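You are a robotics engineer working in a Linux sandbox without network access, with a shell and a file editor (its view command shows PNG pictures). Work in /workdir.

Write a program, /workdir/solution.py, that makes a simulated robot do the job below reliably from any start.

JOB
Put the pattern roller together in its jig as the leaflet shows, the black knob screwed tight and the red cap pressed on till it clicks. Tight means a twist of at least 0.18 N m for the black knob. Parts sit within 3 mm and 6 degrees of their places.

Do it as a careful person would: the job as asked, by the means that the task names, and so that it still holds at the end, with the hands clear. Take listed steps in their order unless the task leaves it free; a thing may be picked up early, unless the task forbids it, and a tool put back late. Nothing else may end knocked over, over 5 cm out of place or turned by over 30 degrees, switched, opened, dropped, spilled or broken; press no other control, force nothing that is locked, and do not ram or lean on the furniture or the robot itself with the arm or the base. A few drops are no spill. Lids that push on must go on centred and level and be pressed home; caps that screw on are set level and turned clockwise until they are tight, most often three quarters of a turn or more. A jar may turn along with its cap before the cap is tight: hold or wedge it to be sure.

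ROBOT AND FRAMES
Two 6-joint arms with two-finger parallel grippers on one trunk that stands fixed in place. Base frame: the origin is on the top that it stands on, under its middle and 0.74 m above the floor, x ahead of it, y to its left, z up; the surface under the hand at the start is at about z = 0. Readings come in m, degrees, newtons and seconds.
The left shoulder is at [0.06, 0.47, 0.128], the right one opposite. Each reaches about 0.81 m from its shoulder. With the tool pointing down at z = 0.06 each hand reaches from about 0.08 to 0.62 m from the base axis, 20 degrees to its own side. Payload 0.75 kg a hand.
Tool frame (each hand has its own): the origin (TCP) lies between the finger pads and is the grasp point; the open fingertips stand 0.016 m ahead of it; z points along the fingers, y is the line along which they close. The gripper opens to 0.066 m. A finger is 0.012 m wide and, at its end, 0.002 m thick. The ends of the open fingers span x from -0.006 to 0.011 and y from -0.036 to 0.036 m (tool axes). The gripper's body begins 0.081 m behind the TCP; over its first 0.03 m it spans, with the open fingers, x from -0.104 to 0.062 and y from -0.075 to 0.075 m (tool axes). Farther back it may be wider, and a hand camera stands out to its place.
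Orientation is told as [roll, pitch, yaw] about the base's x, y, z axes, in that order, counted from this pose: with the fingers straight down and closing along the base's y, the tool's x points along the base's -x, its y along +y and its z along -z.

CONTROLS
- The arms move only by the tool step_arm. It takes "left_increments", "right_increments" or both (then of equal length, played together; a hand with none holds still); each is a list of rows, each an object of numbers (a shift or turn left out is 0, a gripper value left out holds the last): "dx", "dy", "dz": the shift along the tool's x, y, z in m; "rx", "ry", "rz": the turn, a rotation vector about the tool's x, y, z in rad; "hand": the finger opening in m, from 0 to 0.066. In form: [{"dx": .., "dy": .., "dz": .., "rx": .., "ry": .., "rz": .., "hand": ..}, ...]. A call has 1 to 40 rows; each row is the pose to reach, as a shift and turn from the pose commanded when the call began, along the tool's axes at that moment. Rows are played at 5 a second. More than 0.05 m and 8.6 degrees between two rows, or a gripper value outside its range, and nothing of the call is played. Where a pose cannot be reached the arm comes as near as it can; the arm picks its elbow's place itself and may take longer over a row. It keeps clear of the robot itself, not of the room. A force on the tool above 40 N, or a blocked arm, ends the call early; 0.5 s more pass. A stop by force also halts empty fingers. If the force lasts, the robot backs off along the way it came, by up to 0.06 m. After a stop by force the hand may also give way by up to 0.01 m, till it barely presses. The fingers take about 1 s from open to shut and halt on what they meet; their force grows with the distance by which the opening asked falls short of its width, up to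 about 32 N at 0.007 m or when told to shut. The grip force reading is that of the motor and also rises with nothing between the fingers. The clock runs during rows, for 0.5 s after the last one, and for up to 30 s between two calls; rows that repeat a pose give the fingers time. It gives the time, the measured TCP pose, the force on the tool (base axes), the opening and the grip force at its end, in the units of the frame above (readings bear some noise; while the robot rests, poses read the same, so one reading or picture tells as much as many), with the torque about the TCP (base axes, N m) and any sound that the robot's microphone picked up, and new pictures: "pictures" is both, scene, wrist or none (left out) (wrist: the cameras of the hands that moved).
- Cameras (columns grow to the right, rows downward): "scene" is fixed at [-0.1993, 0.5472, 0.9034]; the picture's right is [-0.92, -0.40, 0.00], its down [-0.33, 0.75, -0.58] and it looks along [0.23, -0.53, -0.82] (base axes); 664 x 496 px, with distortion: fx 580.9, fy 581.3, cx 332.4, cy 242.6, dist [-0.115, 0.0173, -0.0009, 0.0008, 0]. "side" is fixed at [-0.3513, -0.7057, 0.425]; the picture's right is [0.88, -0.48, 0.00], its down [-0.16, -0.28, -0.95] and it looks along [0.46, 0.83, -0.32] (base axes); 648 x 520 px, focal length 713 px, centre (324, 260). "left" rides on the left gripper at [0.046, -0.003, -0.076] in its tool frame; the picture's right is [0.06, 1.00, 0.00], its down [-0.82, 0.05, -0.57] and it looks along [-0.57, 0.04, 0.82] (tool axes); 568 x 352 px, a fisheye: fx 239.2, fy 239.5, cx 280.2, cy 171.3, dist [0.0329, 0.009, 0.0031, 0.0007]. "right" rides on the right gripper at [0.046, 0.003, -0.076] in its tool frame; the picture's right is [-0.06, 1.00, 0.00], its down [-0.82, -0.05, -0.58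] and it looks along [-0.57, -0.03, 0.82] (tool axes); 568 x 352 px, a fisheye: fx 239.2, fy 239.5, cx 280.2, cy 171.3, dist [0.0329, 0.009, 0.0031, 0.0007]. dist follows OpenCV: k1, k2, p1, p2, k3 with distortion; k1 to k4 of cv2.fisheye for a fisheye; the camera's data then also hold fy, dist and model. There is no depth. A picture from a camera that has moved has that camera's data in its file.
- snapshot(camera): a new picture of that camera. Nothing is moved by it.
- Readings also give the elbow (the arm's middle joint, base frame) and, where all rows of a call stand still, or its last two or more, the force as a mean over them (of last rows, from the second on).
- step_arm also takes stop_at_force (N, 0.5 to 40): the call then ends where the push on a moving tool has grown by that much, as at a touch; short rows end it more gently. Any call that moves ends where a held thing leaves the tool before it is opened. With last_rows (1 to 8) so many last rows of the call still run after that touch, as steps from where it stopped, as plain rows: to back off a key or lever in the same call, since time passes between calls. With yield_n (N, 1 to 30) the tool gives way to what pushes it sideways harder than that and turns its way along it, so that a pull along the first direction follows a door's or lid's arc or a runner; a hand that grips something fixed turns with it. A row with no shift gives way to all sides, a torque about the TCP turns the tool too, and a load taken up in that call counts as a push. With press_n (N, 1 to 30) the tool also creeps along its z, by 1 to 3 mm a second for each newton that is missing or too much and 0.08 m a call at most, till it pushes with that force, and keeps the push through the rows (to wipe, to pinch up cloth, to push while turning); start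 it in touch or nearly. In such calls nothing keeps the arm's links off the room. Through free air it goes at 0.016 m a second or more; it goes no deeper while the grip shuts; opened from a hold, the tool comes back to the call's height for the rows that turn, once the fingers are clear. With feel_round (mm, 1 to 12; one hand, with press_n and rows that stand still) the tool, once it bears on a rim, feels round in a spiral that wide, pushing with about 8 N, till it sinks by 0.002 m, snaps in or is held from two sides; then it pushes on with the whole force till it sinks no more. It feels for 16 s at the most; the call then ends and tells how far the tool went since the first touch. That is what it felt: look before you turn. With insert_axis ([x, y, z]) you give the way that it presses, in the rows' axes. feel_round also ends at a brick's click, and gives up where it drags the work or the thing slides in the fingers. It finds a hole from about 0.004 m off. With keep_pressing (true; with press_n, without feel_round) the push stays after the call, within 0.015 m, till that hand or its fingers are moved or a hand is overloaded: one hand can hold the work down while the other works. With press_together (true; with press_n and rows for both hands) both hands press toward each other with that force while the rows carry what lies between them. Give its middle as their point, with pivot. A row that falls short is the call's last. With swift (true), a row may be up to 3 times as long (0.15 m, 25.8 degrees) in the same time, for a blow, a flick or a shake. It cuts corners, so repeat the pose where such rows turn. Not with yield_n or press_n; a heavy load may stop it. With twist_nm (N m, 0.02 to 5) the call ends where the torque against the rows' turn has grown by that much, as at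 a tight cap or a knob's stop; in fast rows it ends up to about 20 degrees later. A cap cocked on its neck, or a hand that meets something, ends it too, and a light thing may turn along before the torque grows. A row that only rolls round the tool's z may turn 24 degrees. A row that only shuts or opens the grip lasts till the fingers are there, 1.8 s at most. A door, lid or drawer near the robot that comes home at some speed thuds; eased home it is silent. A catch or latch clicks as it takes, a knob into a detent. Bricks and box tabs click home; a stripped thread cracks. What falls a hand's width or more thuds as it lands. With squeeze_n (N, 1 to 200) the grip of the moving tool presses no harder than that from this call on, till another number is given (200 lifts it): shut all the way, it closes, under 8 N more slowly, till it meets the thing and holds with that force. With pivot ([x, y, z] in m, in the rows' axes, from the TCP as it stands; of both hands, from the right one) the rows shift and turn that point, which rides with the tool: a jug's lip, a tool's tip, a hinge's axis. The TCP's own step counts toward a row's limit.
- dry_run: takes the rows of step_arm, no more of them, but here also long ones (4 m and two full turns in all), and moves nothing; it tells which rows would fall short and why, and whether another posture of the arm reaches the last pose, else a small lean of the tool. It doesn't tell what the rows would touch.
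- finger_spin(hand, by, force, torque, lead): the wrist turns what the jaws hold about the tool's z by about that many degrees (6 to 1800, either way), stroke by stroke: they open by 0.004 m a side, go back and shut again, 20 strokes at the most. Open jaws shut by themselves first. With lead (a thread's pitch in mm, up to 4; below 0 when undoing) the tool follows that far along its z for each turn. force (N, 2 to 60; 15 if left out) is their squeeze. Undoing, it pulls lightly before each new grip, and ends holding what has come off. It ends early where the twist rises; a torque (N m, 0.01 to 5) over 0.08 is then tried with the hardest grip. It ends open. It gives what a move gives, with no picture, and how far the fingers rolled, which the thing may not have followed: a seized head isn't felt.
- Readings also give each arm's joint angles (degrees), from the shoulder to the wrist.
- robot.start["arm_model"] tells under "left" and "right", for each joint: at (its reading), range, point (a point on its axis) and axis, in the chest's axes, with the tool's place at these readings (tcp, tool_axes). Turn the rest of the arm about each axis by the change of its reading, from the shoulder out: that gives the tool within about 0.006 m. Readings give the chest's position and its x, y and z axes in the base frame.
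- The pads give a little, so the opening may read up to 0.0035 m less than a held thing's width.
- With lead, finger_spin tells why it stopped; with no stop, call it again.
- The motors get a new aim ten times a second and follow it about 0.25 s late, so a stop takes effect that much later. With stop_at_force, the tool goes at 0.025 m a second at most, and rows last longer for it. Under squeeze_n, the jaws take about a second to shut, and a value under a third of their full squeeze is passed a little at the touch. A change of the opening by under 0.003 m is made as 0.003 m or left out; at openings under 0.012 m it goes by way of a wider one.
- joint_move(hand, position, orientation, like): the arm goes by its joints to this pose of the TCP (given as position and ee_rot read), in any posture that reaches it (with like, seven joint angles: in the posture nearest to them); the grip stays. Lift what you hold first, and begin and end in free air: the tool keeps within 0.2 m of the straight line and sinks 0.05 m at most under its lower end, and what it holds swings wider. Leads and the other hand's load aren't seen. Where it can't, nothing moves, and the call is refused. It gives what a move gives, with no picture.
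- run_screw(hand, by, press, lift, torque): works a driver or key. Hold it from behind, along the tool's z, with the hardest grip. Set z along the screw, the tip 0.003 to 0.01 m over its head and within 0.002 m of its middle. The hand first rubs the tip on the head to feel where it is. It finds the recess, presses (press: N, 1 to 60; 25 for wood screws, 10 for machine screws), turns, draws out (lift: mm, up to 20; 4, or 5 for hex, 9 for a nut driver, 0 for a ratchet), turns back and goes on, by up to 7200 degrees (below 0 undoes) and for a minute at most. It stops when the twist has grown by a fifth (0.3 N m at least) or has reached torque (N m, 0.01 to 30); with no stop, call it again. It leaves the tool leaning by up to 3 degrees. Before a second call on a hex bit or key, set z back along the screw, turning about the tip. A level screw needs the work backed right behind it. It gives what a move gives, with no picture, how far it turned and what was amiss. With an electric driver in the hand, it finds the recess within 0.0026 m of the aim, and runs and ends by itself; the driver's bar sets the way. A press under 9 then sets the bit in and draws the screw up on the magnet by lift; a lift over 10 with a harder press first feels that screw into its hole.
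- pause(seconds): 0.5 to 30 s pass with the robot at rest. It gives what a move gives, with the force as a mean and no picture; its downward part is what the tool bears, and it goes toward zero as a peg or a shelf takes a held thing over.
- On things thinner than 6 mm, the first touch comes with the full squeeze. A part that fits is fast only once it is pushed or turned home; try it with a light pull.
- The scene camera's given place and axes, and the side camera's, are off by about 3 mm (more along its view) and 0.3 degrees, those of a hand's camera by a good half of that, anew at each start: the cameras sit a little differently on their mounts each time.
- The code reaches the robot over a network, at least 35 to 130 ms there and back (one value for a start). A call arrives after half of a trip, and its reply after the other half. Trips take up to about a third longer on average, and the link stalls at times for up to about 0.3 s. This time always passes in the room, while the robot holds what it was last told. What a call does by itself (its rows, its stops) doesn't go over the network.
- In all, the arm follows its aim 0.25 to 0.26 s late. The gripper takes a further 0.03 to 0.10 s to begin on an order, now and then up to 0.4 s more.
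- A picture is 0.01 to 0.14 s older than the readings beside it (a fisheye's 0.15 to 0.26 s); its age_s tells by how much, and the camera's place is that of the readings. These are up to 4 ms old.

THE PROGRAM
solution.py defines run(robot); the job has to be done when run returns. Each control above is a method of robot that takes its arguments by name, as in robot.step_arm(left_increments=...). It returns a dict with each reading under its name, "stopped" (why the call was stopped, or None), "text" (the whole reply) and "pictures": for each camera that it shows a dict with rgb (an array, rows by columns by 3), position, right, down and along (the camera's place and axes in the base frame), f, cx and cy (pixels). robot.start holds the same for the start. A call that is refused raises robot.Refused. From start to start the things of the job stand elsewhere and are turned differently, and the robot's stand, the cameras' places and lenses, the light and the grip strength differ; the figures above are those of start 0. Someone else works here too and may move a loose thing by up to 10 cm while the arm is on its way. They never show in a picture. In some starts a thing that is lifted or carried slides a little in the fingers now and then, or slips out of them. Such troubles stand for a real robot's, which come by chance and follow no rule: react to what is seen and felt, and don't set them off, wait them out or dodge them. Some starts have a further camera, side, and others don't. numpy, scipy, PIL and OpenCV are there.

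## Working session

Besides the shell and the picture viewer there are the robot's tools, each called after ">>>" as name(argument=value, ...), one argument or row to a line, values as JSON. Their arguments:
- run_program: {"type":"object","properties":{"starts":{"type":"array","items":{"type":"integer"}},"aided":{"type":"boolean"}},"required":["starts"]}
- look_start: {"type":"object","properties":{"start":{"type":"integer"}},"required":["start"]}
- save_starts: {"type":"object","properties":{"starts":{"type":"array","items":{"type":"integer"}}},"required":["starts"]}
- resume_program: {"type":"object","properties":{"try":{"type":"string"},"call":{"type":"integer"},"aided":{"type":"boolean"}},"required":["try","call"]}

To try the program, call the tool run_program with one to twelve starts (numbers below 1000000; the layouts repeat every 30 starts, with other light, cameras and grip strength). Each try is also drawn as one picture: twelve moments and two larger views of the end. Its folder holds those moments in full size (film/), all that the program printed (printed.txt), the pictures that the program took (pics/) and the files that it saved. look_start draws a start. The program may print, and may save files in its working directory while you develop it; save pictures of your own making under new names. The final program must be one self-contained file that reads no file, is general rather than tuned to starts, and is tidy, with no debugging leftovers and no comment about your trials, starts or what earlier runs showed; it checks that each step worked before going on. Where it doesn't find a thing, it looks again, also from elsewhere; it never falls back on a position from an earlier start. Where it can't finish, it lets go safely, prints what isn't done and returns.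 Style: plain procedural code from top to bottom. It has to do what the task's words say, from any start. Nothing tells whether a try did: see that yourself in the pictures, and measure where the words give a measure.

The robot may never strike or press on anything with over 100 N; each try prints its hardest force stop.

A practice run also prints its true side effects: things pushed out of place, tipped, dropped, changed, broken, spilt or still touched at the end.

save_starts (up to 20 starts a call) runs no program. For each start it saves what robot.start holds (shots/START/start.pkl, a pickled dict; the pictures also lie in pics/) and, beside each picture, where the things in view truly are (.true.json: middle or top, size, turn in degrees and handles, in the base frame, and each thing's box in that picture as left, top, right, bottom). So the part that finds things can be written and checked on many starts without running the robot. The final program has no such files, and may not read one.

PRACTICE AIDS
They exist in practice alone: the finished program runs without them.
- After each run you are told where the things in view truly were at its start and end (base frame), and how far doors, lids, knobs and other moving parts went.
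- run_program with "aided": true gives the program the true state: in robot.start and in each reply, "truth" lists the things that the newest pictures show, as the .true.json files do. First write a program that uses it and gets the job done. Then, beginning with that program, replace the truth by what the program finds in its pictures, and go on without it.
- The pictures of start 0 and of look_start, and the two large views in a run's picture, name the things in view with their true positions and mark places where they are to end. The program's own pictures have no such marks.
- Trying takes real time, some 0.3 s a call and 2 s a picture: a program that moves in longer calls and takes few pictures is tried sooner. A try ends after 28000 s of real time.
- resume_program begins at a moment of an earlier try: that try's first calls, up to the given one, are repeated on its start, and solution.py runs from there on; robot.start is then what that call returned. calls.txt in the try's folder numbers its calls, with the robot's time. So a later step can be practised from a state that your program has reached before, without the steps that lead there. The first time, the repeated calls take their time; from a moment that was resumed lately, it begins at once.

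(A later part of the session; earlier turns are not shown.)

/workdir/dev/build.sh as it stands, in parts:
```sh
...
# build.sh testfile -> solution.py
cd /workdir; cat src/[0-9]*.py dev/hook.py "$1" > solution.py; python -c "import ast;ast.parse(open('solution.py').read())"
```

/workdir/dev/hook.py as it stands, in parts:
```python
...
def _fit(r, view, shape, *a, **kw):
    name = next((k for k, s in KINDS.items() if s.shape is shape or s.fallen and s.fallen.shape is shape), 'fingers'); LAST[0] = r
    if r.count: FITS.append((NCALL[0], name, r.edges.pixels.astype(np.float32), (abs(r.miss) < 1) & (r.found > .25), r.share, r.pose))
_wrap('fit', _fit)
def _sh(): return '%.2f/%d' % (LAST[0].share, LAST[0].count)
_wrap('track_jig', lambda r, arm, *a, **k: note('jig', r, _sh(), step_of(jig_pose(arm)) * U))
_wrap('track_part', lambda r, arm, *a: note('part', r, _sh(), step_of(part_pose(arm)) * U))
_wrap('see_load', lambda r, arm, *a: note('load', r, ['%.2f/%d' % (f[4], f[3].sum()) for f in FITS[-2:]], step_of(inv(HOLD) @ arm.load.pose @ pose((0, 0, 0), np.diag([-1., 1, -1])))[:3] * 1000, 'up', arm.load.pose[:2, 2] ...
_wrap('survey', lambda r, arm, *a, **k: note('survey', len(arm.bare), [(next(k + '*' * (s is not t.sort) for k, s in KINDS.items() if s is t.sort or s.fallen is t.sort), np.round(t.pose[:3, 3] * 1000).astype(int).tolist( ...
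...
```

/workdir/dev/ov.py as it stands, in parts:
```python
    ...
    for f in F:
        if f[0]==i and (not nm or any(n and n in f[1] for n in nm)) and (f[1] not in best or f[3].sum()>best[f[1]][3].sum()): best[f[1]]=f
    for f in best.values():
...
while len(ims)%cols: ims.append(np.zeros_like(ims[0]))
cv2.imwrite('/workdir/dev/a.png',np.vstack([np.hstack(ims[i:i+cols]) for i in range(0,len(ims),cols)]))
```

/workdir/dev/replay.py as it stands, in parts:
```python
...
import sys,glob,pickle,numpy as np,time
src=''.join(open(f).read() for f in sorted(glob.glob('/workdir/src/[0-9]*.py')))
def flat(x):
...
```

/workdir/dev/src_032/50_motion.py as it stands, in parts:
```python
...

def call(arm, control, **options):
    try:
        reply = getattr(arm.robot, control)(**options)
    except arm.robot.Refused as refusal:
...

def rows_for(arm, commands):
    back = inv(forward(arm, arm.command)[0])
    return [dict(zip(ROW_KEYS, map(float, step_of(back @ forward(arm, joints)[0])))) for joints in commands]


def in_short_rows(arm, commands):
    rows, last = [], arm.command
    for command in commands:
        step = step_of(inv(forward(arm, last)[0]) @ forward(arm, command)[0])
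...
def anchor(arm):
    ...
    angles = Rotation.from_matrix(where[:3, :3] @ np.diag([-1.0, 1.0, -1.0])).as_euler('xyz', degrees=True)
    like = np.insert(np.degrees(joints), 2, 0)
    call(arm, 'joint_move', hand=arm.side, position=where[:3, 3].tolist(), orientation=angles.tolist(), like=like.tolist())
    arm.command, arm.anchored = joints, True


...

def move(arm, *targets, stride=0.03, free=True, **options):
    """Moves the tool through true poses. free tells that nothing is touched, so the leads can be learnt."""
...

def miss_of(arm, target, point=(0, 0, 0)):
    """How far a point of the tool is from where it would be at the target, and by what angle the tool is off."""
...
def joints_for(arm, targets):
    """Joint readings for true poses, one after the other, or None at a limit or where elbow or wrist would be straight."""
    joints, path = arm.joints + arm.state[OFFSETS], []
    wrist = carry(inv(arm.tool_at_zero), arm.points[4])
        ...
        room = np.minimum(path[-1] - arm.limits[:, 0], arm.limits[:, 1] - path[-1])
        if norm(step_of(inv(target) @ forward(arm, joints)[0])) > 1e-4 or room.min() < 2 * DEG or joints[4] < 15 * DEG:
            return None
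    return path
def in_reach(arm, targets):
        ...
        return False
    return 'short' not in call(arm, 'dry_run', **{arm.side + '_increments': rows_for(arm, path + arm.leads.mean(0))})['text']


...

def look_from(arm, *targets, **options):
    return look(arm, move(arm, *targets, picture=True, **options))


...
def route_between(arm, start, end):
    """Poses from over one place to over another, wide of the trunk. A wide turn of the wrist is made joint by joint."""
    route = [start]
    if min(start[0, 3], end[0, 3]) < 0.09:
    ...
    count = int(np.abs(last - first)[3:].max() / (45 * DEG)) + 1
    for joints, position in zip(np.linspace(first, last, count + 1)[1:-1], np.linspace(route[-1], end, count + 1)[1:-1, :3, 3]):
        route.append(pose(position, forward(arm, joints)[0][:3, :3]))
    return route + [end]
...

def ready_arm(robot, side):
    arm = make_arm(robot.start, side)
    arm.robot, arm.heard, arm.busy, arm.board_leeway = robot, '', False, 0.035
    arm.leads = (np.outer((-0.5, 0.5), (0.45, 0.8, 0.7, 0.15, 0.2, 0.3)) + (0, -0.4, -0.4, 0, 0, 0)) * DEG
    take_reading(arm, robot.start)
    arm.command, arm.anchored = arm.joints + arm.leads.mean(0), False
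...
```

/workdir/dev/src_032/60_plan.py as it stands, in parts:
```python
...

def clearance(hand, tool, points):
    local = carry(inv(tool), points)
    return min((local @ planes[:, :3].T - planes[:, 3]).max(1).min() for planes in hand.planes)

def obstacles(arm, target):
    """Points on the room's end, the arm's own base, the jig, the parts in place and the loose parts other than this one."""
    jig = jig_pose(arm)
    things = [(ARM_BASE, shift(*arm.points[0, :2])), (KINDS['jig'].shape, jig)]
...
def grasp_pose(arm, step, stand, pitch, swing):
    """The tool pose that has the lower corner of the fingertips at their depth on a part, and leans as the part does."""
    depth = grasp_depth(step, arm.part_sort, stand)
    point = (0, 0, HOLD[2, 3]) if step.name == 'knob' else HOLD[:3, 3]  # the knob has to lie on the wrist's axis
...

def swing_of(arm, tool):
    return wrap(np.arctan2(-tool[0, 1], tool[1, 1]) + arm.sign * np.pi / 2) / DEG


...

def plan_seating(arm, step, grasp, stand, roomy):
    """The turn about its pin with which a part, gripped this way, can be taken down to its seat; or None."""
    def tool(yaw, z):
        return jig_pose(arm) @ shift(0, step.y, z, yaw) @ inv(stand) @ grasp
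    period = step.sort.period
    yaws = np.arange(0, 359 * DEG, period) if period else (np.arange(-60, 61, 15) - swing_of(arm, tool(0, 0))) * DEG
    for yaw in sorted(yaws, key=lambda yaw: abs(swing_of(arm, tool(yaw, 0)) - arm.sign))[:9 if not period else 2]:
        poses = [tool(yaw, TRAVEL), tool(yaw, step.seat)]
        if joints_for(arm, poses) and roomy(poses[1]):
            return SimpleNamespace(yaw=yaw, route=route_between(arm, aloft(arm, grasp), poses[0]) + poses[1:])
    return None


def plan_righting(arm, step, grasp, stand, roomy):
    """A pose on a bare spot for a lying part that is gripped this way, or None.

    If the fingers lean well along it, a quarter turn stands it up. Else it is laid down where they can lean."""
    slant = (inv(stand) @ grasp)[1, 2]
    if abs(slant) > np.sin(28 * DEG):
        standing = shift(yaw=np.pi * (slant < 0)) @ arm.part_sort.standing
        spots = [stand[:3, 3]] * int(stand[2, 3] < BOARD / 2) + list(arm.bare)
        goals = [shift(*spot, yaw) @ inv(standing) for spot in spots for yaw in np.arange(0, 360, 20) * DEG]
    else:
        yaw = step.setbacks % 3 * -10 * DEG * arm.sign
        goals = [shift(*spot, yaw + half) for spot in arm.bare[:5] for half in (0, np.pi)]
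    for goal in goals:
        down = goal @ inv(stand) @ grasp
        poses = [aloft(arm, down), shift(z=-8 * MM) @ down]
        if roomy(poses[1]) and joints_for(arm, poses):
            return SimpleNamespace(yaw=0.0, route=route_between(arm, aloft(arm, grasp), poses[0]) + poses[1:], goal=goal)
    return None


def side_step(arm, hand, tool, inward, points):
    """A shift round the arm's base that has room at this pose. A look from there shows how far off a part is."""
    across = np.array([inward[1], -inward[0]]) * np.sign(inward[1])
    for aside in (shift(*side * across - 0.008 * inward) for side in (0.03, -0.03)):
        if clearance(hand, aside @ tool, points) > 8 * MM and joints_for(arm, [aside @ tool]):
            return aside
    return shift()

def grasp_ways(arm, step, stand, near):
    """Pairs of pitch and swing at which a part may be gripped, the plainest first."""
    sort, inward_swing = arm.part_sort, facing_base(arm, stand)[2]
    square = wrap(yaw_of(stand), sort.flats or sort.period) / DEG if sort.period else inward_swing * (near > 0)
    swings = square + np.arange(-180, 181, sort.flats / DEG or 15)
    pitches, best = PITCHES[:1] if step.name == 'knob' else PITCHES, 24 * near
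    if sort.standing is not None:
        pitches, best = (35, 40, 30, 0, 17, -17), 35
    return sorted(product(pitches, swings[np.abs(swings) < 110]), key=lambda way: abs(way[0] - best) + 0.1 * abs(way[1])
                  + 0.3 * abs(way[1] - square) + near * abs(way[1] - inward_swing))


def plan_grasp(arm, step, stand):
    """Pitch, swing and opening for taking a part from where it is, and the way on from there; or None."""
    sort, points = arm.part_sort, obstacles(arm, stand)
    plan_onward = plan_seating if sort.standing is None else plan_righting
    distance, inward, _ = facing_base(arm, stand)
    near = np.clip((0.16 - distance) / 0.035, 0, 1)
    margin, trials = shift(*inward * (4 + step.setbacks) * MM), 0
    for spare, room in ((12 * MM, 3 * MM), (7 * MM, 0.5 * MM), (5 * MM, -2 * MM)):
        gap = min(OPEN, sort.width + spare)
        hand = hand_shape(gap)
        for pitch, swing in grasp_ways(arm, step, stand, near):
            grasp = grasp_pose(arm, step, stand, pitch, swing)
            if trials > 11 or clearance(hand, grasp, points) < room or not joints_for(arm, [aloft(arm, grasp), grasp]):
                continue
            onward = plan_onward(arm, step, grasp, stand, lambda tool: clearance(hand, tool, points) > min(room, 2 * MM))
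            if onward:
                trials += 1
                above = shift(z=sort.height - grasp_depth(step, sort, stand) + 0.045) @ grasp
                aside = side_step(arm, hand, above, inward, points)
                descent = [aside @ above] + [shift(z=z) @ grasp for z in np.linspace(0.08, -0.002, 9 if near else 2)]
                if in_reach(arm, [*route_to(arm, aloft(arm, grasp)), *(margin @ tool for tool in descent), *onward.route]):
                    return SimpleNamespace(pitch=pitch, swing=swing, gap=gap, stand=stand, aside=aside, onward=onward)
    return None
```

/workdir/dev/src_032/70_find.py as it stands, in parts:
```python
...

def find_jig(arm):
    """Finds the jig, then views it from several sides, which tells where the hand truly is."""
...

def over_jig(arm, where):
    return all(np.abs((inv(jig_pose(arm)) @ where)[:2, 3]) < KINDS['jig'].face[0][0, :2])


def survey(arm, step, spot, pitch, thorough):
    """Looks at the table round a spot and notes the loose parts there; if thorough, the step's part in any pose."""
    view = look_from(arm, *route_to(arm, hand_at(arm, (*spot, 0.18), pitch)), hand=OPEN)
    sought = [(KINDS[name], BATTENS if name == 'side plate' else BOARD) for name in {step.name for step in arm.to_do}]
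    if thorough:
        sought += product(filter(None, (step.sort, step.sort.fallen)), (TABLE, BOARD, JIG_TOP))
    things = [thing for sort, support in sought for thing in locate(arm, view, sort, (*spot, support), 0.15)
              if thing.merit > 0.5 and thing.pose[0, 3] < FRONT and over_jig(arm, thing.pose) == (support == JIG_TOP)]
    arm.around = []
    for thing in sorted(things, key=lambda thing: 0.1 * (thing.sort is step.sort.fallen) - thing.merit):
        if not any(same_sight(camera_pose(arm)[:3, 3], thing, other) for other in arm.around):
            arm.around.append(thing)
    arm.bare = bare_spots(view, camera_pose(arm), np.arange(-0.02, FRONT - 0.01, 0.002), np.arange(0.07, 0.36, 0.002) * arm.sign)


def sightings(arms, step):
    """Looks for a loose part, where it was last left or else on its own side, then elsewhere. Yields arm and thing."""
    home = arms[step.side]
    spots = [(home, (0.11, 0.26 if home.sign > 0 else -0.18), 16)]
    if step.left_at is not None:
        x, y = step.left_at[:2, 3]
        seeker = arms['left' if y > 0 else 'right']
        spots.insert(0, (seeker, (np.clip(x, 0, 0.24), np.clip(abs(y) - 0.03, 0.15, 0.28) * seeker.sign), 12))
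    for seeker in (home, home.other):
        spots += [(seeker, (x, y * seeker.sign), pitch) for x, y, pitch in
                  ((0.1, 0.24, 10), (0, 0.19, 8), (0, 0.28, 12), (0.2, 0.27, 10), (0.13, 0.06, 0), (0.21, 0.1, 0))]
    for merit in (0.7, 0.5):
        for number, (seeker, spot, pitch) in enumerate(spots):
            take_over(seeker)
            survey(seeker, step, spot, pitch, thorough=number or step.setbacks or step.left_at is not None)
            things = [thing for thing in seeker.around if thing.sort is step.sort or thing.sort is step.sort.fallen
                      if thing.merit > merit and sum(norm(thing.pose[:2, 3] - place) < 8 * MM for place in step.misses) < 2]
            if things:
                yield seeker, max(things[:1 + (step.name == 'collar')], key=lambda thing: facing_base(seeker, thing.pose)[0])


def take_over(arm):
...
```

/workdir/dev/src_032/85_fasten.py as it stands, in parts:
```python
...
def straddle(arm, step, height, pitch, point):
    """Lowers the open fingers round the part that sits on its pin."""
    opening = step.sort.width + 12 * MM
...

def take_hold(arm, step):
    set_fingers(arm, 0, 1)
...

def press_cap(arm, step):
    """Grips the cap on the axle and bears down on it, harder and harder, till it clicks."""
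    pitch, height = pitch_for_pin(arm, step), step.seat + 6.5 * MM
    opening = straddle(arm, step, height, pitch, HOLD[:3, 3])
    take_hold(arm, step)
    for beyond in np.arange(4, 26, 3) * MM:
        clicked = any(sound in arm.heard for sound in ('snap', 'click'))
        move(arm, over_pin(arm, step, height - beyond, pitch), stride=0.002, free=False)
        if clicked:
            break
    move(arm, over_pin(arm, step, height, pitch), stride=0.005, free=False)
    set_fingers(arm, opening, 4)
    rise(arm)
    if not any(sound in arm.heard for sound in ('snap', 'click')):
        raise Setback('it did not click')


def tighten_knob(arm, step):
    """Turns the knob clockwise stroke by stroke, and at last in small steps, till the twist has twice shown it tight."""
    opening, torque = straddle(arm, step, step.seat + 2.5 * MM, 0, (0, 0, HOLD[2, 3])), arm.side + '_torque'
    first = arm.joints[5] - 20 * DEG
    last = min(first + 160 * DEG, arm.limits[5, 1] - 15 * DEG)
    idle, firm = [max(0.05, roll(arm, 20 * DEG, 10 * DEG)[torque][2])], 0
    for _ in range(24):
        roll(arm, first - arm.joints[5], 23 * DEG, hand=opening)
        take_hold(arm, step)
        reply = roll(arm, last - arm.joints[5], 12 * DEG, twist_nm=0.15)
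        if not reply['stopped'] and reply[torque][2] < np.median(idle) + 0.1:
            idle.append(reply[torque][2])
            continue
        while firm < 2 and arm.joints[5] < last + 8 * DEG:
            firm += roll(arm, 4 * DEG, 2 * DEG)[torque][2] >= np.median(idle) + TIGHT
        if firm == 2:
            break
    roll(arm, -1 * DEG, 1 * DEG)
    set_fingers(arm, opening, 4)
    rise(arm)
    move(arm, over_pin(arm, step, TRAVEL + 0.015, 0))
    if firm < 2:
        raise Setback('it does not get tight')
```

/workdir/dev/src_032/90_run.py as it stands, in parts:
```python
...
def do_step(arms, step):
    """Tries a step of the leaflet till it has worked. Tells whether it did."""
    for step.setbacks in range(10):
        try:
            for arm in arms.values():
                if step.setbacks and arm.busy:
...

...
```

```bash
cd /workdir; cat > /tmp/tidy2.py <<'E'
import sys; sys.path.insert(0,'/workdir/dev')
from sub import *
f='src/50_motion.py'
sub(f,'''def call(arm, control, **options):
''','''def call(arm, control, **options):
    """Uses one of the robot's controls, and notes the readings and sounds that come back."""
''')
sub(f,'''def rows_for(arm, commands):
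''','''def rows_for(arm, commands):
    """Joint commands as rows of step_arm."""
''')
sub(f,'''def in_short_rows(arm, commands):
''','''def in_short_rows(arm, commands):
    """The same joint commands, with more between them where a row would be too long."""
''')
sub(f,'''    like = np.insert(np.degrees(joints), 2, 0)
    call(arm, 'joint_move', hand=arm.side, position=where[:3, 3].tolist(), orientation=angles.tolist(), like=like.tolist())
''','''    call(arm, 'joint_move', hand=arm.side, position=where[:3, 3].tolist(), orientation=angles.tolist(),
         like=np.insert(np.degrees(joints), 2, 0).tolist())
''')
between(f,'def move(','def miss_of','''def learn_leads(arm, start, goal, way):
    """Corrects the leads by how far each joint has ended from its goal."""
    far = min(1.0, norm(arm.joints - start) / (15 * DEG))
    for joint in np.flatnonzero(way):
        side = int(way[joint] > 0)
        change = np.clip(goal[joint] - arm.joints[joint], -0.8 * DEG, 0.8 * DEG) * (0.45 + 0.55 * far)
        arm.leads[side, joint] += change
        width = way[joint] * (arm.leads[side, joint] - arm.leads[1 - side, joint] - 0.5 * far * change)
        arm.leads[1 - side, joint] = arm.leads[side, joint] - way[joint] * np.clip(width, 0.05 * DEG, 2.5 * DEG)


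def move(arm, *targets, stride=0.03, free=True, **options):
    """Moves the tool through true poses. free tells that nothing is touched, so the leads can be learnt."""
    start, reached, command, way, commands = arm.joints, arm.joints, arm.command, np.zeros(6), []
    for goal in joint_path(arm, targets, stride):
        going = np.abs(goal - reached) > 0.04 * DEG
        way = np.where(going, np.sign(goal - reached), way)
        reached = np.where(going, goal, reached)
        command = np.where(going, goal + np.where(way > 0, arm.leads[1], arm.leads[0]), command)
        commands.append(command)
    rest = [command] * (2 if options.get('picture') else 1)
    reply = play(arm, commands + rest, **options)
    if free and arm.anchored and not arm.borne:
        learn_leads(arm, start, reached, way)
    return reply


''')
sub(f,'''    """Joint readings for true poses, one after the other, or None at a limit or where elbow or wrist would be straight."""
''','''    """Joint readings for a series of true poses, or None at a limit or where elbow or wrist would be straight."""
''')
sub(f,'''        if norm(step_of(inv(target) @ forward(arm, joints)[0])) > 1e-4 or room.min() < 2 * DEG or joints[4] < 15 * DEG:
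''','''        short = norm(step_of(inv(target) @ forward(arm, joints)[0]))
        if short > 1e-4 or room.min() < 2 * DEG or joints[4] < 15 * DEG:
''')
sub(f,'''    return 'short' not in call(arm, 'dry_run', **{arm.side + '_increments': rows_for(arm, path + arm.leads.mean(0))})['text']
''','''    rows = rows_for(arm, path + arm.leads.mean(0))
    return 'short' not in call(arm, 'dry_run', **{arm.side + '_increments': rows})['text']
''')
sub(f,'''def look_from(arm, *targets, **options):
''','''def look_from(arm, *targets, **options):
    """Moves through poses and gives the view from the last."""
''')
sub(f,'''    """Poses from over one place to over another, wide of the trunk. A wide turn of the wrist is made joint by joint."""
''','''    """Poses from over one place to over another, wide of the trunk. The wrist makes a wide turn by its joints."""
''')
sub(f,'''    for joints, position in zip(np.linspace(first, last, count + 1)[1:-1], np.linspace(route[-1], end, count + 1)[1:-1, :3, 3]):
''','''    positions = np.linspace(route[-1][:3, 3], end[:3, 3], count + 1)
    for joints, position in zip(np.linspace(first, last, count + 1)[1:-1], positions[1:-1]):
''')
sub(f,'''def ready_arm(robot, side):
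    arm = make_arm(robot.start, side)
    arm.robot, arm.heard, arm.busy, arm.board_leeway = robot, '', False, 0.035
''','''def ready_arm(robot, side):
    """An arm with first guesses at its leads, and with its camera's place on the hand measured."""
    arm = make_arm(robot.start, side)
    arm.robot, arm.heard, arm.busy, arm.board_leeway = robot, '', False, BOARD_LEEWAY
''')
sub('src/00_head.py','''BORNE = 7.0''','''BOARD_LEEWAY = 0.035  # m: how far a board may be drawn out of its place in all
BORNE = 7.0''')

f='src/60_plan.py'
sub(f,'''def clearance(hand, tool, points):
''','''def clearance(hand, tool, points):
    """About how near the hand comes to any of the points at a tool pose; below zero where one is inside it."""
''')
sub(f,'''    """Points on the room's end, the arm's own base, the jig, the parts in place and the loose parts other than this one."""
''','''    """Points on the room's end, the arm's own base, the jig, the parts in place and the other loose parts."""
''')
sub(f,'''    """The tool pose that has the lower corner of the fingertips at their depth on a part, and leans as the part does."""
''','''    """The tool pose that has the fingertips' lower corner at their depth on a part, and leans as the part does."""
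''')
sub(f,'''def swing_of(arm, tool):
''','''def swing_of(arm, tool):
    """The swing of a tool pose in degrees, as hand_at counts it."""
''')
between(f,'def plan_seating','def side_step','''def plan_seating(arm, step, grasp, stand, roomy):
    """The turn about its pin with which a part, gripped this way, can be taken down to its seat; or None."""
    def tool(yaw, z):
        return jig_pose(arm) @ shift(0, step.y, z, yaw) @ inv(stand) @ grasp

    if step.sort.period:
        yaws, tries = np.arange(0, 359 * DEG, step.sort.period), 2
    else:
        yaws, tries = (np.arange(-60, 61, 15) - swing_of(arm, tool(0, 0))) * DEG, 9
    for yaw in sorted(yaws, key=lambda yaw: abs(swing_of(arm, tool(yaw, 0)) - arm.sign))[:tries]:
        poses = [tool(yaw, TRAVEL), tool(yaw, step.seat)]
        if joints_for(arm, poses) and roomy(poses[1]):
            return SimpleNamespace(yaw=yaw, route=route_between(arm, aloft(arm, grasp), poses[0]) + poses[1:])
    return None


def plan_righting(arm, step, grasp, stand, roomy):
    """A pose on a bare spot for a lying part that is gripped this way, or None.

    If the fingers lean well along it, a quarter turn stands it up. Else it is laid down where they can lean.
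    """
    slant = (inv(stand) @ grasp)[1, 2]
    if abs(slant) > np.sin(28 * DEG):
        standing = shift(yaw=np.pi * (slant < 0)) @ arm.part_sort.standing
        spots = [stand[:3, 3], *arm.bare] if stand[2, 3] < BOARD / 2 else arm.bare
        goals = [shift(*spot, yaw) @ inv(standing) for spot in spots for yaw in np.arange(0, 360, 20) * DEG]
    else:
        yaw = step.setbacks % 3 * -10 * DEG * arm.sign
        goals = [shift(*spot, yaw + half) for spot in arm.bare[:5] for half in (0, np.pi)]
    for goal in goals:
        down = goal @ inv(stand) @ grasp
        poses = [aloft(arm, down), shift(z=-8 * MM) @ down]
        if roomy(poses[1]) and joints_for(arm, poses):
            route = route_between(arm, aloft(arm, grasp), poses[0]) + poses[1:]
            return SimpleNamespace(yaw=0.0, route=route, goal=goal)
    return None


''')
between(f,'def grasp_ways',None,'''def grasp_ways(arm, step, stand, near):
    """Pairs of pitch and swing at which a part may be gripped, the plainest first. near is 1 at the arm's base."""
    def awkwardness(way):
        pitch, swing = way
        return abs(pitch - best) + 0.1 * abs(swing) + 0.3 * abs(swing - square) + near * abs(swing - inward_swing)

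    sort, inward_swing = arm.part_sort, facing_base(arm, stand)[2]
    square = wrap(yaw_of(stand), sort.flats or sort.period) / DEG if sort.period else inward_swing * (near > 0)
    swings = square + np.arange(-180, 181, sort.flats / DEG or 15)
    pitches, best = PITCHES[:1] if step.name == 'knob' else PITCHES, 24 * near
    if sort.standing is not None:
        pitches, best = (35, 40, 30, 0, 17, -17), 35
    return sorted(product(pitches, swings[np.abs(swings) < 110]), key=awkwardness)


def plan_grasp(arm, step, stand):
    """Pitch, swing and opening for taking a part from where it is, and the way on from there; or None."""
    def roomy(tool):
        return clearance(hand, tool, points) > min(room, 2 * MM)

    sort, points = arm.part_sort, obstacles(arm, stand)
    plan_onward = plan_seating if sort.standing is None else plan_righting
    distance, inward, _ = facing_base(arm, stand)
    near = np.clip((0.16 - distance) / 0.035, 0, 1)
    margin, dry_runs = shift(*inward * (4 + step.setbacks) * MM), 0
    for spare, room in ((12 * MM, 3 * MM), (7 * MM, 0.5 * MM), (5 * MM, -2 * MM)):
        gap = min(OPEN, sort.width + spare)
        hand = hand_shape(gap)
        for pitch, swing in grasp_ways(arm, step, stand, near):
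            grasp = grasp_pose(arm, step, stand, pitch, swing)
            if clearance(hand, grasp, points) < room or not joints_for(arm, [aloft(arm, grasp), grasp]):
                continue
            onward = plan_onward(arm, step, grasp, stand, roomy)
            if onward is None:
                continue
            above = shift(z=sort.height - grasp_depth(step, sort, stand) + 0.045) @ grasp
            aside = side_step(arm, hand, above, inward, points)
            descent = [aside @ above] + [shift(z=z) @ grasp for z in np.linspace(0.08, -0.002, 9 if near else 2)]
            if in_reach(arm, route_to(arm, aloft(arm, grasp)) + [margin @ tool for tool in descent] + onward.route):
                return SimpleNamespace(pitch=pitch, swing=swing, gap=gap, stand=stand, aside=aside, onward=onward)
            dry_runs += 1
            if dry_runs == 12:
                return None
    return None


''')

f='src/70_find.py'
between(f,'def over_jig',None,'''def over_jig(arm, where):
    return all(np.abs((inv(jig_pose(arm)) @ where)[:2, 3]) < KINDS['jig'].face[0][0, :2])


def survey(arm, step, spot, pitch, thorough):
    """Looks at the table round a spot and notes the loose parts there; if thorough, the step's part in any pose."""
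    view = look_from(arm, *route_to(arm, hand_at(arm, (*spot, 0.18), pitch)), hand=OPEN)
    names = sorted({waiting.name for waiting in arm.to_do})
    sought = [(KINDS[name], BATTENS if name == 'side plate' else BOARD) for name in names]
    if thorough:
        sought += product(filter(None, (step.sort, step.sort.fallen)), (TABLE, BOARD, JIG_TOP))
    things = [thing for sort, support in sought for thing in locate(arm, view, sort, (*spot, support), 0.15)
              if thing.merit > 0.5 and thing.pose[0, 3] < FRONT and over_jig(arm, thing.pose) == (support == JIG_TOP)]
    camera, arm.around = camera_pose(arm), []
    for thing in sorted(things, key=lambda thing: 0.1 * (thing.sort is step.sort.fallen) - thing.merit):
        if not any(same_sight(camera[:3, 3], thing, other) for other in arm.around):
            arm.around.append(thing)
    xs, ys = np.arange(-0.02, FRONT - 0.01, 0.002), np.arange(0.07, 0.36, 0.002) * arm.sign
    arm.bare = bare_spots(view, camera, xs, ys)


def lookouts(arms, step):
    """Arm, spot and pitch for each look for a part: where it was last left, on its own side, then elsewhere."""
    home = arms[step.side]
    spots = [(home, (0.11, 0.26 if home.sign > 0 else -0.18), 16)]
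    if step.left_at is not None:
        x, y = step.left_at[:2, 3]
        seeker = arms['left' if y > 0 else 'right']
        spots.insert(0, (seeker, (np.clip(x, 0, 0.24), np.clip(abs(y) - 0.03, 0.15, 0.28) * seeker.sign), 12))
    for seeker in (home, home.other):
        spots += [(seeker, (x, y * seeker.sign), pitch) for x, y, pitch in LOOKOUTS]
    return spots


def may_be(step, thing, merit):
    """Whether a finding is good enough to be the step's part, and is not where that was twice missed from close by."""
    misses = sum(norm(thing.pose[:2, 3] - place) < 8 * MM for place in step.misses)
    return (thing.sort is step.sort or thing.sort is step.sort.fallen) and thing.merit > merit and misses < 2


def sightings(arms, step):
    """Looks for a loose part from one spot after the other, twice round. Yields the arm and the thing that it sees."""
    alike = sum(name == step.name for name, *_ in LEAFLET)
    for merit in (0.7, 0.5):
        for number, (seeker, spot, pitch) in enumerate(lookouts(arms, step)):
            take_over(seeker)
            survey(seeker, step, spot, pitch, thorough=number or step.setbacks or step.left_at is not None)
            things = [thing for thing in seeker.around if may_be(step, thing, merit)][:alike]
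            if things:
                yield seeker, max(things, key=lambda thing: facing_base(seeker, thing.pose)[0])


def take_over(arm):
    """Gives this arm the room over the jig."""
    park(arm.other)
    arm.busy, arm.other.busy = True, False
    rise(arm)
    if arm.jig is None:
        find_jig(arm)


''')
sub(f,'''def find_jig(arm):''','''# Spots from which a hand looks over its side of the table: ahead, to that side, and the tool's pitch.
LOOKOUTS = ((0.1, 0.24, 10), (0, 0.19, 8), (0, 0.28, 12), (0.2, 0.27, 10), (0.13, 0.06, 0), (0.21, 0.1, 0))


def find_jig(arm):''')

f='src/80_work.py'
sub(f,'''    Where they cannot reach its top, they draw the board that it stands on a little way instead."""
''','''    Where they cannot reach its top, they draw the board that it stands on a little way instead.
    """
''')
sub(f,'''def pick(arm, step, plan):''','''def take_hold(arm, sort, rows):
    """Shuts the fingers for so many rows, and checks that they have halted at the part's width."""
    set_fingers(arm, 0, rows)
    if not -4.5 * MM < arm.gap - sort.width < 2.5 * MM:
        raise Setback('the fingers did not close on it')


def pick(arm, step, plan):''')
sub(f,'''    set_fingers(arm, 0, 7)
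    if not -4.5 * MM < arm.gap - sort.width < 2 * MM:
        raise Setback('the fingers did not close on it')
    step.left_at''','''    take_hold(arm, sort, 7)

    step.left_at''')
sub(f,'''        if arm.borne:
            arm.state[PART''','''        if arm.borne:  # the fingertips stand on the board, so the part is higher than it seemed
            arm.state[PART''')
sub(f,'''    arm.load = SimpleNamespace(sort=sort, pose=held, gap=arm.gap, opening=plan.gap, yaw=plan.onward.yaw, origin=part_pose(arm),
                               setbacks=0, doubt=spread(0.6, 0.6, 0.5, 0.7, 0.7, 1.5 if sort.period else 0.01))
''','''    doubt = spread(0.6, 0.6, 0.5, 0.7, 0.7, 1.5 if sort.period else 0.01)
    arm.load = SimpleNamespace(sort=sort, pose=held, doubt=doubt, gap=arm.gap, opening=plan.gap,
                               yaw=plan.onward.yaw, origin=step.left_at, setbacks=0)
''')
sub(f,'''    track_jig(arm, view, (1.5, 6), [(step.sort.shape, inv(camera_pose(arm)) @ jig_pose(arm) @ shift(0, step.y, step.seat))])
    seen = inv(camera_pose(arm)) @ jig_pose(arm)
''','''    seated = shift(0, step.y, step.seat)
    track_jig(arm, view, (1.5, 6), [(step.sort.shape, inv(camera_pose(arm)) @ jig_pose(arm) @ seated)])
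    seen = inv(camera_pose(arm)) @ jig_pose(arm)
''')
sub(f,'''seen @ shift(0, step.y, step.seat), doubt''','''seen @ seated, doubt''')
sub(f,'''def foot_height(arm):
''','''def foot_height(arm):
    """The height of the load's foot in the jig's frame."""
''')
sub(f,'''def pitch_for_pin(arm, step):
''','''def pitch_for_pin(arm, step):
    """The least pitch with which the hand reaches the step's pin."""
''')
s=open('/workdir/'+f).read(); open('/workdir/'+f,'w').write(s+'\n\n')

f='src/85_fasten.py'
between(f,'def take_hold','def press_cap','''def clicked(arm):
    return 'snap' in arm.heard or 'click' in arm.heard


''')
sub(f,'''    """Lowers the open fingers round the part that sits on its pin."""''','''    """Lowers the open fingers round the part that sits on its pin. Gives their opening."""''')
between(f,'def press_cap',None,'''def press_cap(arm, step):
    """Grips the cap on the axle and bears down on it, harder and harder, till it clicks, and then once more."""
    pitch, height = pitch_for_pin(arm, step), step.seat + 6.5 * MM
    opening = straddle(arm, step, height, pitch, HOLD[:3, 3])
    take_hold(arm, step.sort, 1)
    for beyond in np.arange(4, 26, 3) * MM:
        home = clicked(arm)
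        move(arm, over_pin(arm, step, height - beyond, pitch), stride=0.002, free=False)
        if home:
            break
    move(arm, over_pin(arm, step, height, pitch), stride=0.005, free=False)
    set_fingers(arm, opening, 4)
    rise(arm)
    if not clicked(arm):
        raise Setback('it did not click')


def tighten_knob(arm, step):
    """Turns the knob clockwise stroke by stroke, at last in small steps, till the twist has twice shown it tight.

    The wrist's own friction is in the torque reading, so what that reads in the easy strokes is taken off.
    """
    opening, torque = straddle(arm, step, step.seat + 2.5 * MM, 0, (0, 0, HOLD[2, 3])), arm.side + '_torque'
    first = arm.joints[5] - 20 * DEG
    last = min(first + 160 * DEG, arm.limits[5, 1] - 15 * DEG)
    idle, firm = [max(0.05, roll(arm, 20 * DEG, 10 * DEG)[torque][2])], 0
    for _ in range(24):
        roll(arm, first - arm.joints[5], 23 * DEG, hand=opening)
        take_hold(arm, step.sort, 1)
        reply = roll(arm, last - arm.joints[5], 12 * DEG, twist_nm=0.15)
        if not reply['stopped'] and reply[torque][2] < np.median(idle) + 0.1:
            idle.append(reply[torque][2])
            continue
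        while firm < 2 and arm.joints[5] < last + 8 * DEG:
            firm += roll(arm, 4 * DEG, 2 * DEG)[torque][2] >= np.median(idle) + TIGHT
        if firm == 2:
            break
    roll(arm, -1 * DEG, 1 * DEG)
    set_fingers(arm, opening, 4)
    rise(arm)
    move(arm, over_pin(arm, step, TRAVEL + 0.015, 0))
    if firm < 2:
        raise Setback('it does not get tight')


''')
f='src/90_run.py'
sub(f,'''    for step.setbacks in range(10):
        try:
''','''    while step.setbacks < 10:
        try:
''')
sub(f,'''            print(f'{step.name}: {setback}')
''','''            print(f'{step.name}: {setback}')
            step.setbacks += 1
''')
sub(f,'''    print('Not done: ' + ', '.join(step.name for step in to_do) if to_do else 'The roller is put together.')''',
'''    if to_do:
        print('Not done:', ', '.join(step.name for step in to_do))
    else:
        print('The roller is put together.')''')
sub('dev/hook.py',"""    if r.count: FITS.append((NCALL[0], name, r.edges.pixels.astype(np.float32), (abs(r.miss) < 1) & (r.found > .25), r.share, r.pose))""",
"""    if r.count:
        px = project(view.lens, carry(r.pose, visible_edges(shape, inv(r.pose)[:3, 3])[0])).astype(np.float32)
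        FITS.append((NCALL[0], name, px, np.ones(len(px), bool), r.share, r.pose, r.count))""")
sub('dev/hook.py',"(f[4], f[3].sum())","(f[4], f[6])")
sub('dev/ov.py',"f[3].sum()>best[f[1]][3].sum()","f[-1]>best[f[1]][-1]")
E
python /tmp/tidy2.py; cat src/[0-9]*.py > /tmp/all.py; awk 'length>120{print FNR": "length": "$0}' /tmp/all.py; grep -n -B3 "^# -----" /tmp/all.py | grep -v "^--$" | awk 'NR%4!=0' | grep -v -- "-$" | wc -l; grep -n -B3 "^# -----" /tmp/all.py | cut -c1-60; python dev/replay.py 032_start101 032_start106 032_start111
```

```text
12
54-TROUBLE = (Setback, ValueError, cv2.error)  # also what t
55-
56-
57:# -------------------------------------------------------
--
143-    return inverse(arm, target, wrap(joints))
144-
145-
146:# ------------------------------------------------------
--
348-CORNER = np.array([-1.2, 0, 16.2]) * MM  # the corner of
349-
350-
351:# ------------------------------------------------------
--
558-    return result.share * float(likeness(np.median(tones
559-
560-
561:# ------------------------------------------------------
--
790-    load.pose = load.pose @ motion(gain @ step_of(inv(se
791-    load.doubt = prior - gain @ (prior + own - inv(inv(p
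792-    return True
793:# ------------------------------------------------------
--
1040-    return arm
1041-
1042-
1043:# -----------------------------------------------------
--
1198-    return None
1199-
1200-
1201:# -----------------------------------------------------
--
1287-        find_jig(arm)
1288-
1289-
1290:# -----------------------------------------------------
--
1513-    return where
1514-
1515-
1516:# -----------------------------------------------------
--
1574-        raise Setback('it does not get tight')
1575-
1576-
1577:# -----------------------------------------------------
blue ring: it is not where it was seen
The roller is put together.
032_start101 same 458 458 0 58
collar: stopped in row 7 (left hand): the held thing left the tool; the commanded pose is now the measured one
The roller is put together.
032_start106 same 426 426 0 49
The roller is put together.
032_start111 same 449 449 0 47
```

```bash
cd /workdir; printf '\n\n' >> src/40_belief.py; python - <<'E'
import glob,re
for r in sorted(glob.glob('/workdir/runs/02[346]*')+glob.glob('/workdir/runs/032*')):
    try: L=open(r+'/trace.txt').read().split('\n')
    except: continue
    for i,l in enumerate(L):
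        if 'not where it was seen' in l or 'left the tool' in l and 'PRINT' in l:
            name=l.split('PRINT ')[1].split(':')[0]
            def pos(ls):
                for x in ls:
                    if ' survey ' in x:
                        m=re.findall(r"\('%s\*?', (\[[^\]]*\])"%name,x)
                        if m: return ' '.join(m[:2])
            print(r[-12:],name,'slip' if 'left the' in l else 'move',pos(L[:i][::-1]),'->',pos(L[i:]))
E
```

```text
/023_start33 collar move [99, 361, 10] [141, 355, 14] -> [100, 360, 10] [115, 325, 7]
/023_start33 collar move [124, -179, 5] -> [100, 356, 9] [115, 320, 7]
/023_start33 collar move [129, 94, 29] -> [100, 355, 10] [115, 319, 7]
/023_start33 collar move [123, -178, 4] -> None
/023_start38 orange ring move [53, 298, 7] -> [97, 263, 6]
/024_start31 red ring move [47, 207, 7] -> [63, 265, 9]
/024_start73 orange ring move [54, 292, 8] -> [80, 276, 8]
/026_start71 collar slip [130, 360, 11] [80, 361, 7] -> [126, 358, 9] [80, 363, 7]
/026_start71 blue ring move [151, 216, 6] -> [126, 233, 5]
/026_start79 side plate slip [1, -186, 16] [-6, -208, 17] -> None
/026_start82 red cap move [62, -165, 9] -> [4, -187, 9]
/026_start85 collar move [80, 359, 7] -> [30, 331, 8]
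032_start101 blue ring move [150, 216, 7] -> [111, 239, 6]
032_start103 blue ring move [153, 212, 6] -> [106, 251, 4]
032_start105 collar move [85, 362, 7] -> [53, 295, 2]
032_start106 collar slip [123, 357, 13] [74, 357, 7] -> [72, 358, 7] [115, 357, 0]
032_start108 red ring move [43, 209, 6] -> [127, 236, 8]
```

```bash
cd /workdir; cat dev/p3.py | cut -c1-200 | head -70; cat dev/resume.sh
```

```text
# nasty drops, then the ordinary recovery (aided only for the printed truth)
_print = print
def print(*a, **k):
    if 'file' in k: return _print(*a, **k)
    note('PRINT', *a); _print(NCALL[0], *a)
def truth_of(r, step):
    t = r.get('truth', []); t = t['things'] if isinstance(t, dict) else t
    key = step.name.split()[0] if 'ring' in step.name else step.name.split()[-1] if step.name != 'ink roller' else 'ink'
    return [(x['centre'], x.get('yaw'), x.get('tilt')) for x in t if key in x['name'] and 'board' not in x['name']]
def run(robot):
    robot = Spy(robot)
    rng = np.random.default_rng(int(robot.start['pictures']['left']['rgb'].sum() % 100000))
    try:
        arms = {side: ready_arm(robot, side) for side in ('left', 'right')}
        steps = make_steps(); placed = []
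        for arm, other in zip(arms.values(), reversed(arms.values())):
            arm.other, arm.placed, arm.to_do = other, placed, steps
        placed.append(SimpleNamespace(sort=KINDS['collar'], pose=shift(0, 0.057, 0.022))); steps[1].seat = 0.031; steps[9].seat = 0.103
        todo = [steps[i] for i in PARTS]
        for step in todo:
            note('STEP', step.name); tall = step.sort.height > step.sort.width
            if 'ring' in step.name: step.seat = 0.031 + 0.014 * sum(p.sort.period == 90 * DEG and p.sort.flats == 0 for p in placed)
            try:
                arm = fetch(arms, step); o = arm.load.origin[:3, 3]; a = rng.uniform(0, 2 * np.pi)
                here = tool_pose(arm); foot = (here @ arm.load.pose)[:3, 3]
                if tall:
                    R = turn(np.array([np.cos(a), np.sin(a), 0]) * 25 * DEG); d = np.array([rng.uniform(-0.03, 0.04), rng.uniform(-0.01, 0.02), 0])
                    t = pose(o + d + (0, 0, 0.022), R) @ pose(-foot) @ here
                else:
                    d = np.array([np.cos(a), np.sin(a), 0]) * rng.uniform(0.03, 0.05) if 'ring' in step.name else np.array([rng.choice([-1, -1, 1]) * rng.uniform(0.025, 0.05), rng.uniform(-0.01, 0.03)
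                    if d[1] * arm.sign > 0 and o[1] * arm.sign > 0.26: d[1] *= -1
                    t = pose(o + d + (0, 0, 0.035), turn((0, 0, rng.uniform(-.4, .4)))) @ pose(-foot) @ here
                move(arm, shift(z=0.03) @ t, t, stride=0.012); opening, arm.load = arm.load.opening, None
                set_fingers(arm, min(OPEN, opening + 0.01), 4); r = move(arm, aloft(arm), picture=True); print('DROPPED', step.name, truth_of(r, step))
            except Setback as e:
                print('FAIL to drop', step.name, e)
            for step.setbacks in range(1, 4):
                try:
                    for arm in arms.values():
                        if arm.busy: recover(arm)
                    arm, where = seat(arms, step)
                    placed.append(SimpleNamespace(sort=step.sort, pose=shift(0, step.y, step.seat, yaw_of(where)))); print('OK', step.name); break
                except TROUBLE as e:
                    print('SETBACK', step.name, e)
                    if 'nowhere' in str(e): break
            steps.remove(step) if False else steps.pop([s is step for s in steps].index(True))
    finally:
        dump()
PARTS = (1, 7, 8, 9)
#!/bin/sh
# resume.sh testfile RUN call -> solution.py with the checkpoint embedded as STATE
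cd /workdir; sh dev/build.sh "$1"
python - "$2" "$3" <<'P' >> solution.py
import sys,glob,pickle,base64,zlib
keep,left,n=pickle.load(open(glob.glob('/workdir/runs/%s*/state_%s.pkl'%tuple(sys.argv[1:3]))[0],'rb'))
for k in keep.values():
    k['placed']=[p.pose for p in k['placed']]
    if k['load']: k['load'].sort=None
print('STATE = %r'%base64.b64encode(zlib.compress(pickle.dumps((keep,left,n)))))
P
```

```bash
cd /workdir; python - <<'E'
import sys; sys.path.insert(0,'/workdir/dev')
from sub import *
sub('src/70_find.py','''LOOKOUTS = ((0.1, 0.24, 10), (0, 0.19, 8), (0, 0.28, 12), (0.2, 0.27, 10), (0.13, 0.06, 0), (0.21, 0.1, 0))''',
'''LOOKOUTS = ((0.1, 0.24, 10), (0, 0.19, 8), (0, 0.28, 12), (0.2, 0.27, 10), (0.13, 0.06, 0), (0.21, 0.1, 0),
            (0.22, 0.31, 20))''')
E
cat > dev/p4.py <<'E'
# planner over a grid of places: dry runs needed, '-' where no plan
def run(robot):
    robot = Spy(robot)
    arms = {side: ready_arm(robot, side) for side in ('left', 'right')}
    steps = make_steps(); placed = []
    for arm, other in zip(arms.values(), reversed(arms.values())):
        arm.other, arm.placed, arm.to_do = other, placed, steps
    for i in (0, 2, 1, 7, 9, 10, 11):
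        step = steps[i]; arm = arms[step.side]
        take_over(arm); survey(arm, step, (0.1, 0.24 * arm.sign), 10, False); arm.around = []; arm.part_sort = step.sort
        out = []
        for y in (0.11, 0.14, 0.2, 0.3, 0.335):
            row = ''
            for x in (-0.06, -0.01, 0.04, 0.2):
                if y < 0.13 and x > 0 and arm.sign > 0 and x < 0.19: row += ' '; continue
                n = NCALL[0]
                plan = plan_grasp(arm, step, shift(x, y * arm.sign, BOARD, 0.2))
                row += '%x' % (NCALL[0] - n) if plan else '-' if NCALL[0] > n else 'x'
            out.append(row)
        print(step.name, '|'.join(out))
    survey(arm, step, (0.22, -0.31), 20, True); print('far lookout', [(np.round(t.pose[:3, 3], 3), round(t.merit, 2)) for t in arm.around])
    park(arm); dump()
E
sh dev/build.sh dev/p4.py
```

```text
(no output)
```

>>> run_program(
  starts=[3],
  aided=true,
)

```text
start 3: the program ran to its end; ended at 118 s after 237 calls; force stops 0; side effects: none; picture: runs/033_start3/film.png
truly, at the start (base frame, m): blue wave ring middle [0.16, 0.209, 0.015], turned -92.0 degrees; orange diamond ring middle [0.068, 0.297, 0.015], turned -80.0 degrees; teal bubble ring middle [0.163, 0.294, 0.015], turned -68.0 degrees; red zigzag ring middle [0.065, 0.212, 0.015], turned -56.0 degrees; brass collar middle [0.093, 0.357, 0.012], turned 88.0 degrees; brass collar middle [0.143, 0.355, 0.012], turned 88.0 degrees; square core middle [0.14, -0.149, 0.036], turned -85.0 degrees; ink roller middle [0.146, -0.214, 0.044], turned -85.0 degrees; wooden grip middle [0.152, -0.278, 0.044], turned -85.0 degrees; side plate middle [0.022, -0.225, 0.019], turned -85.0 degrees; black knob middle [0.09, -0.259,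 0.017], turned 95.0 degrees; red axle cap middle [0.082, -0.179, 0.016], turned 95.0 degrees; pattern roller leaflet middle [0.403, -0.07, 0.133], turned -71.0 degrees; roller frame middle [0.125, 0.03, 0.072], turned -90.0 degrees; roller jig middle [0.125, 0.03, 0.015], turned -90.0 degrees; ring board middle [0.112, 0.274, 0.004], turned -92.0 degrees
truly, at the end (base frame, m): blue wave ring middle [0.16, 0.209, 0.015], turned -92.0 degrees; orange diamond ring middle [0.068, 0.297, 0.015], turned -80.0 degrees; teal bubble ring middle [0.163, 0.294, 0.015], turned -68.0 degrees; red zigzag ring middle [0.065, 0.212, 0.015], turned -56.0 degrees; brass collar middle [0.093, 0.357, 0.012], turned 88.0 degrees; brass collar middle [0.143, 0.355, 0.012], turned 88.0 degrees; square core middle [0.14, -0.149, 0.036], turned -85.0 degrees; ink roller middle [0.146, -0.214, 0.044], turned -85.0 degrees; wooden grip middle [0.152, -0.278, 0.044], turned -85.0 degrees; side plate middle [0.022, -0.225, 0.019], turned -85.0 degrees; black knob middle [0.09, -0.259, 0.017], turned 95.0 degrees; red axle cap middle [0.082, -0.179, 0.016], turned 95.0 degrees; large blue pan middle [0.197, -0.432, 0.008], turned -88.0 degrees; ring board middle [0.112, 0.274, 0.004], turned -92.0 degrees; large pink pan middle [0.27, -0.432, 0.008], turned -84.0 degrees; roller parts board middle [0.084, -0.219, 0.011], turned -85.0 degrees
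collar c4 1|4111|1111|1111|1111
blue ring -3 1|3111|1111|1111|1111
core 1111|1111|1111|1111|11-1
grip c211|2111|1111|1111|1111
side plate 3321|2211|1111|1111|1111
red cap 4211|1111|1111|1111|1111
knob 6411|4111|1111|1111|1111
far lookout [(array([ 0.1, -0.2,  0. ]), np.float64(0.95))]
```

```bash
cd /workdir; cp -r src dev/src_034; sh dev/build.sh dev/main.py
```

```text
(no output)
```

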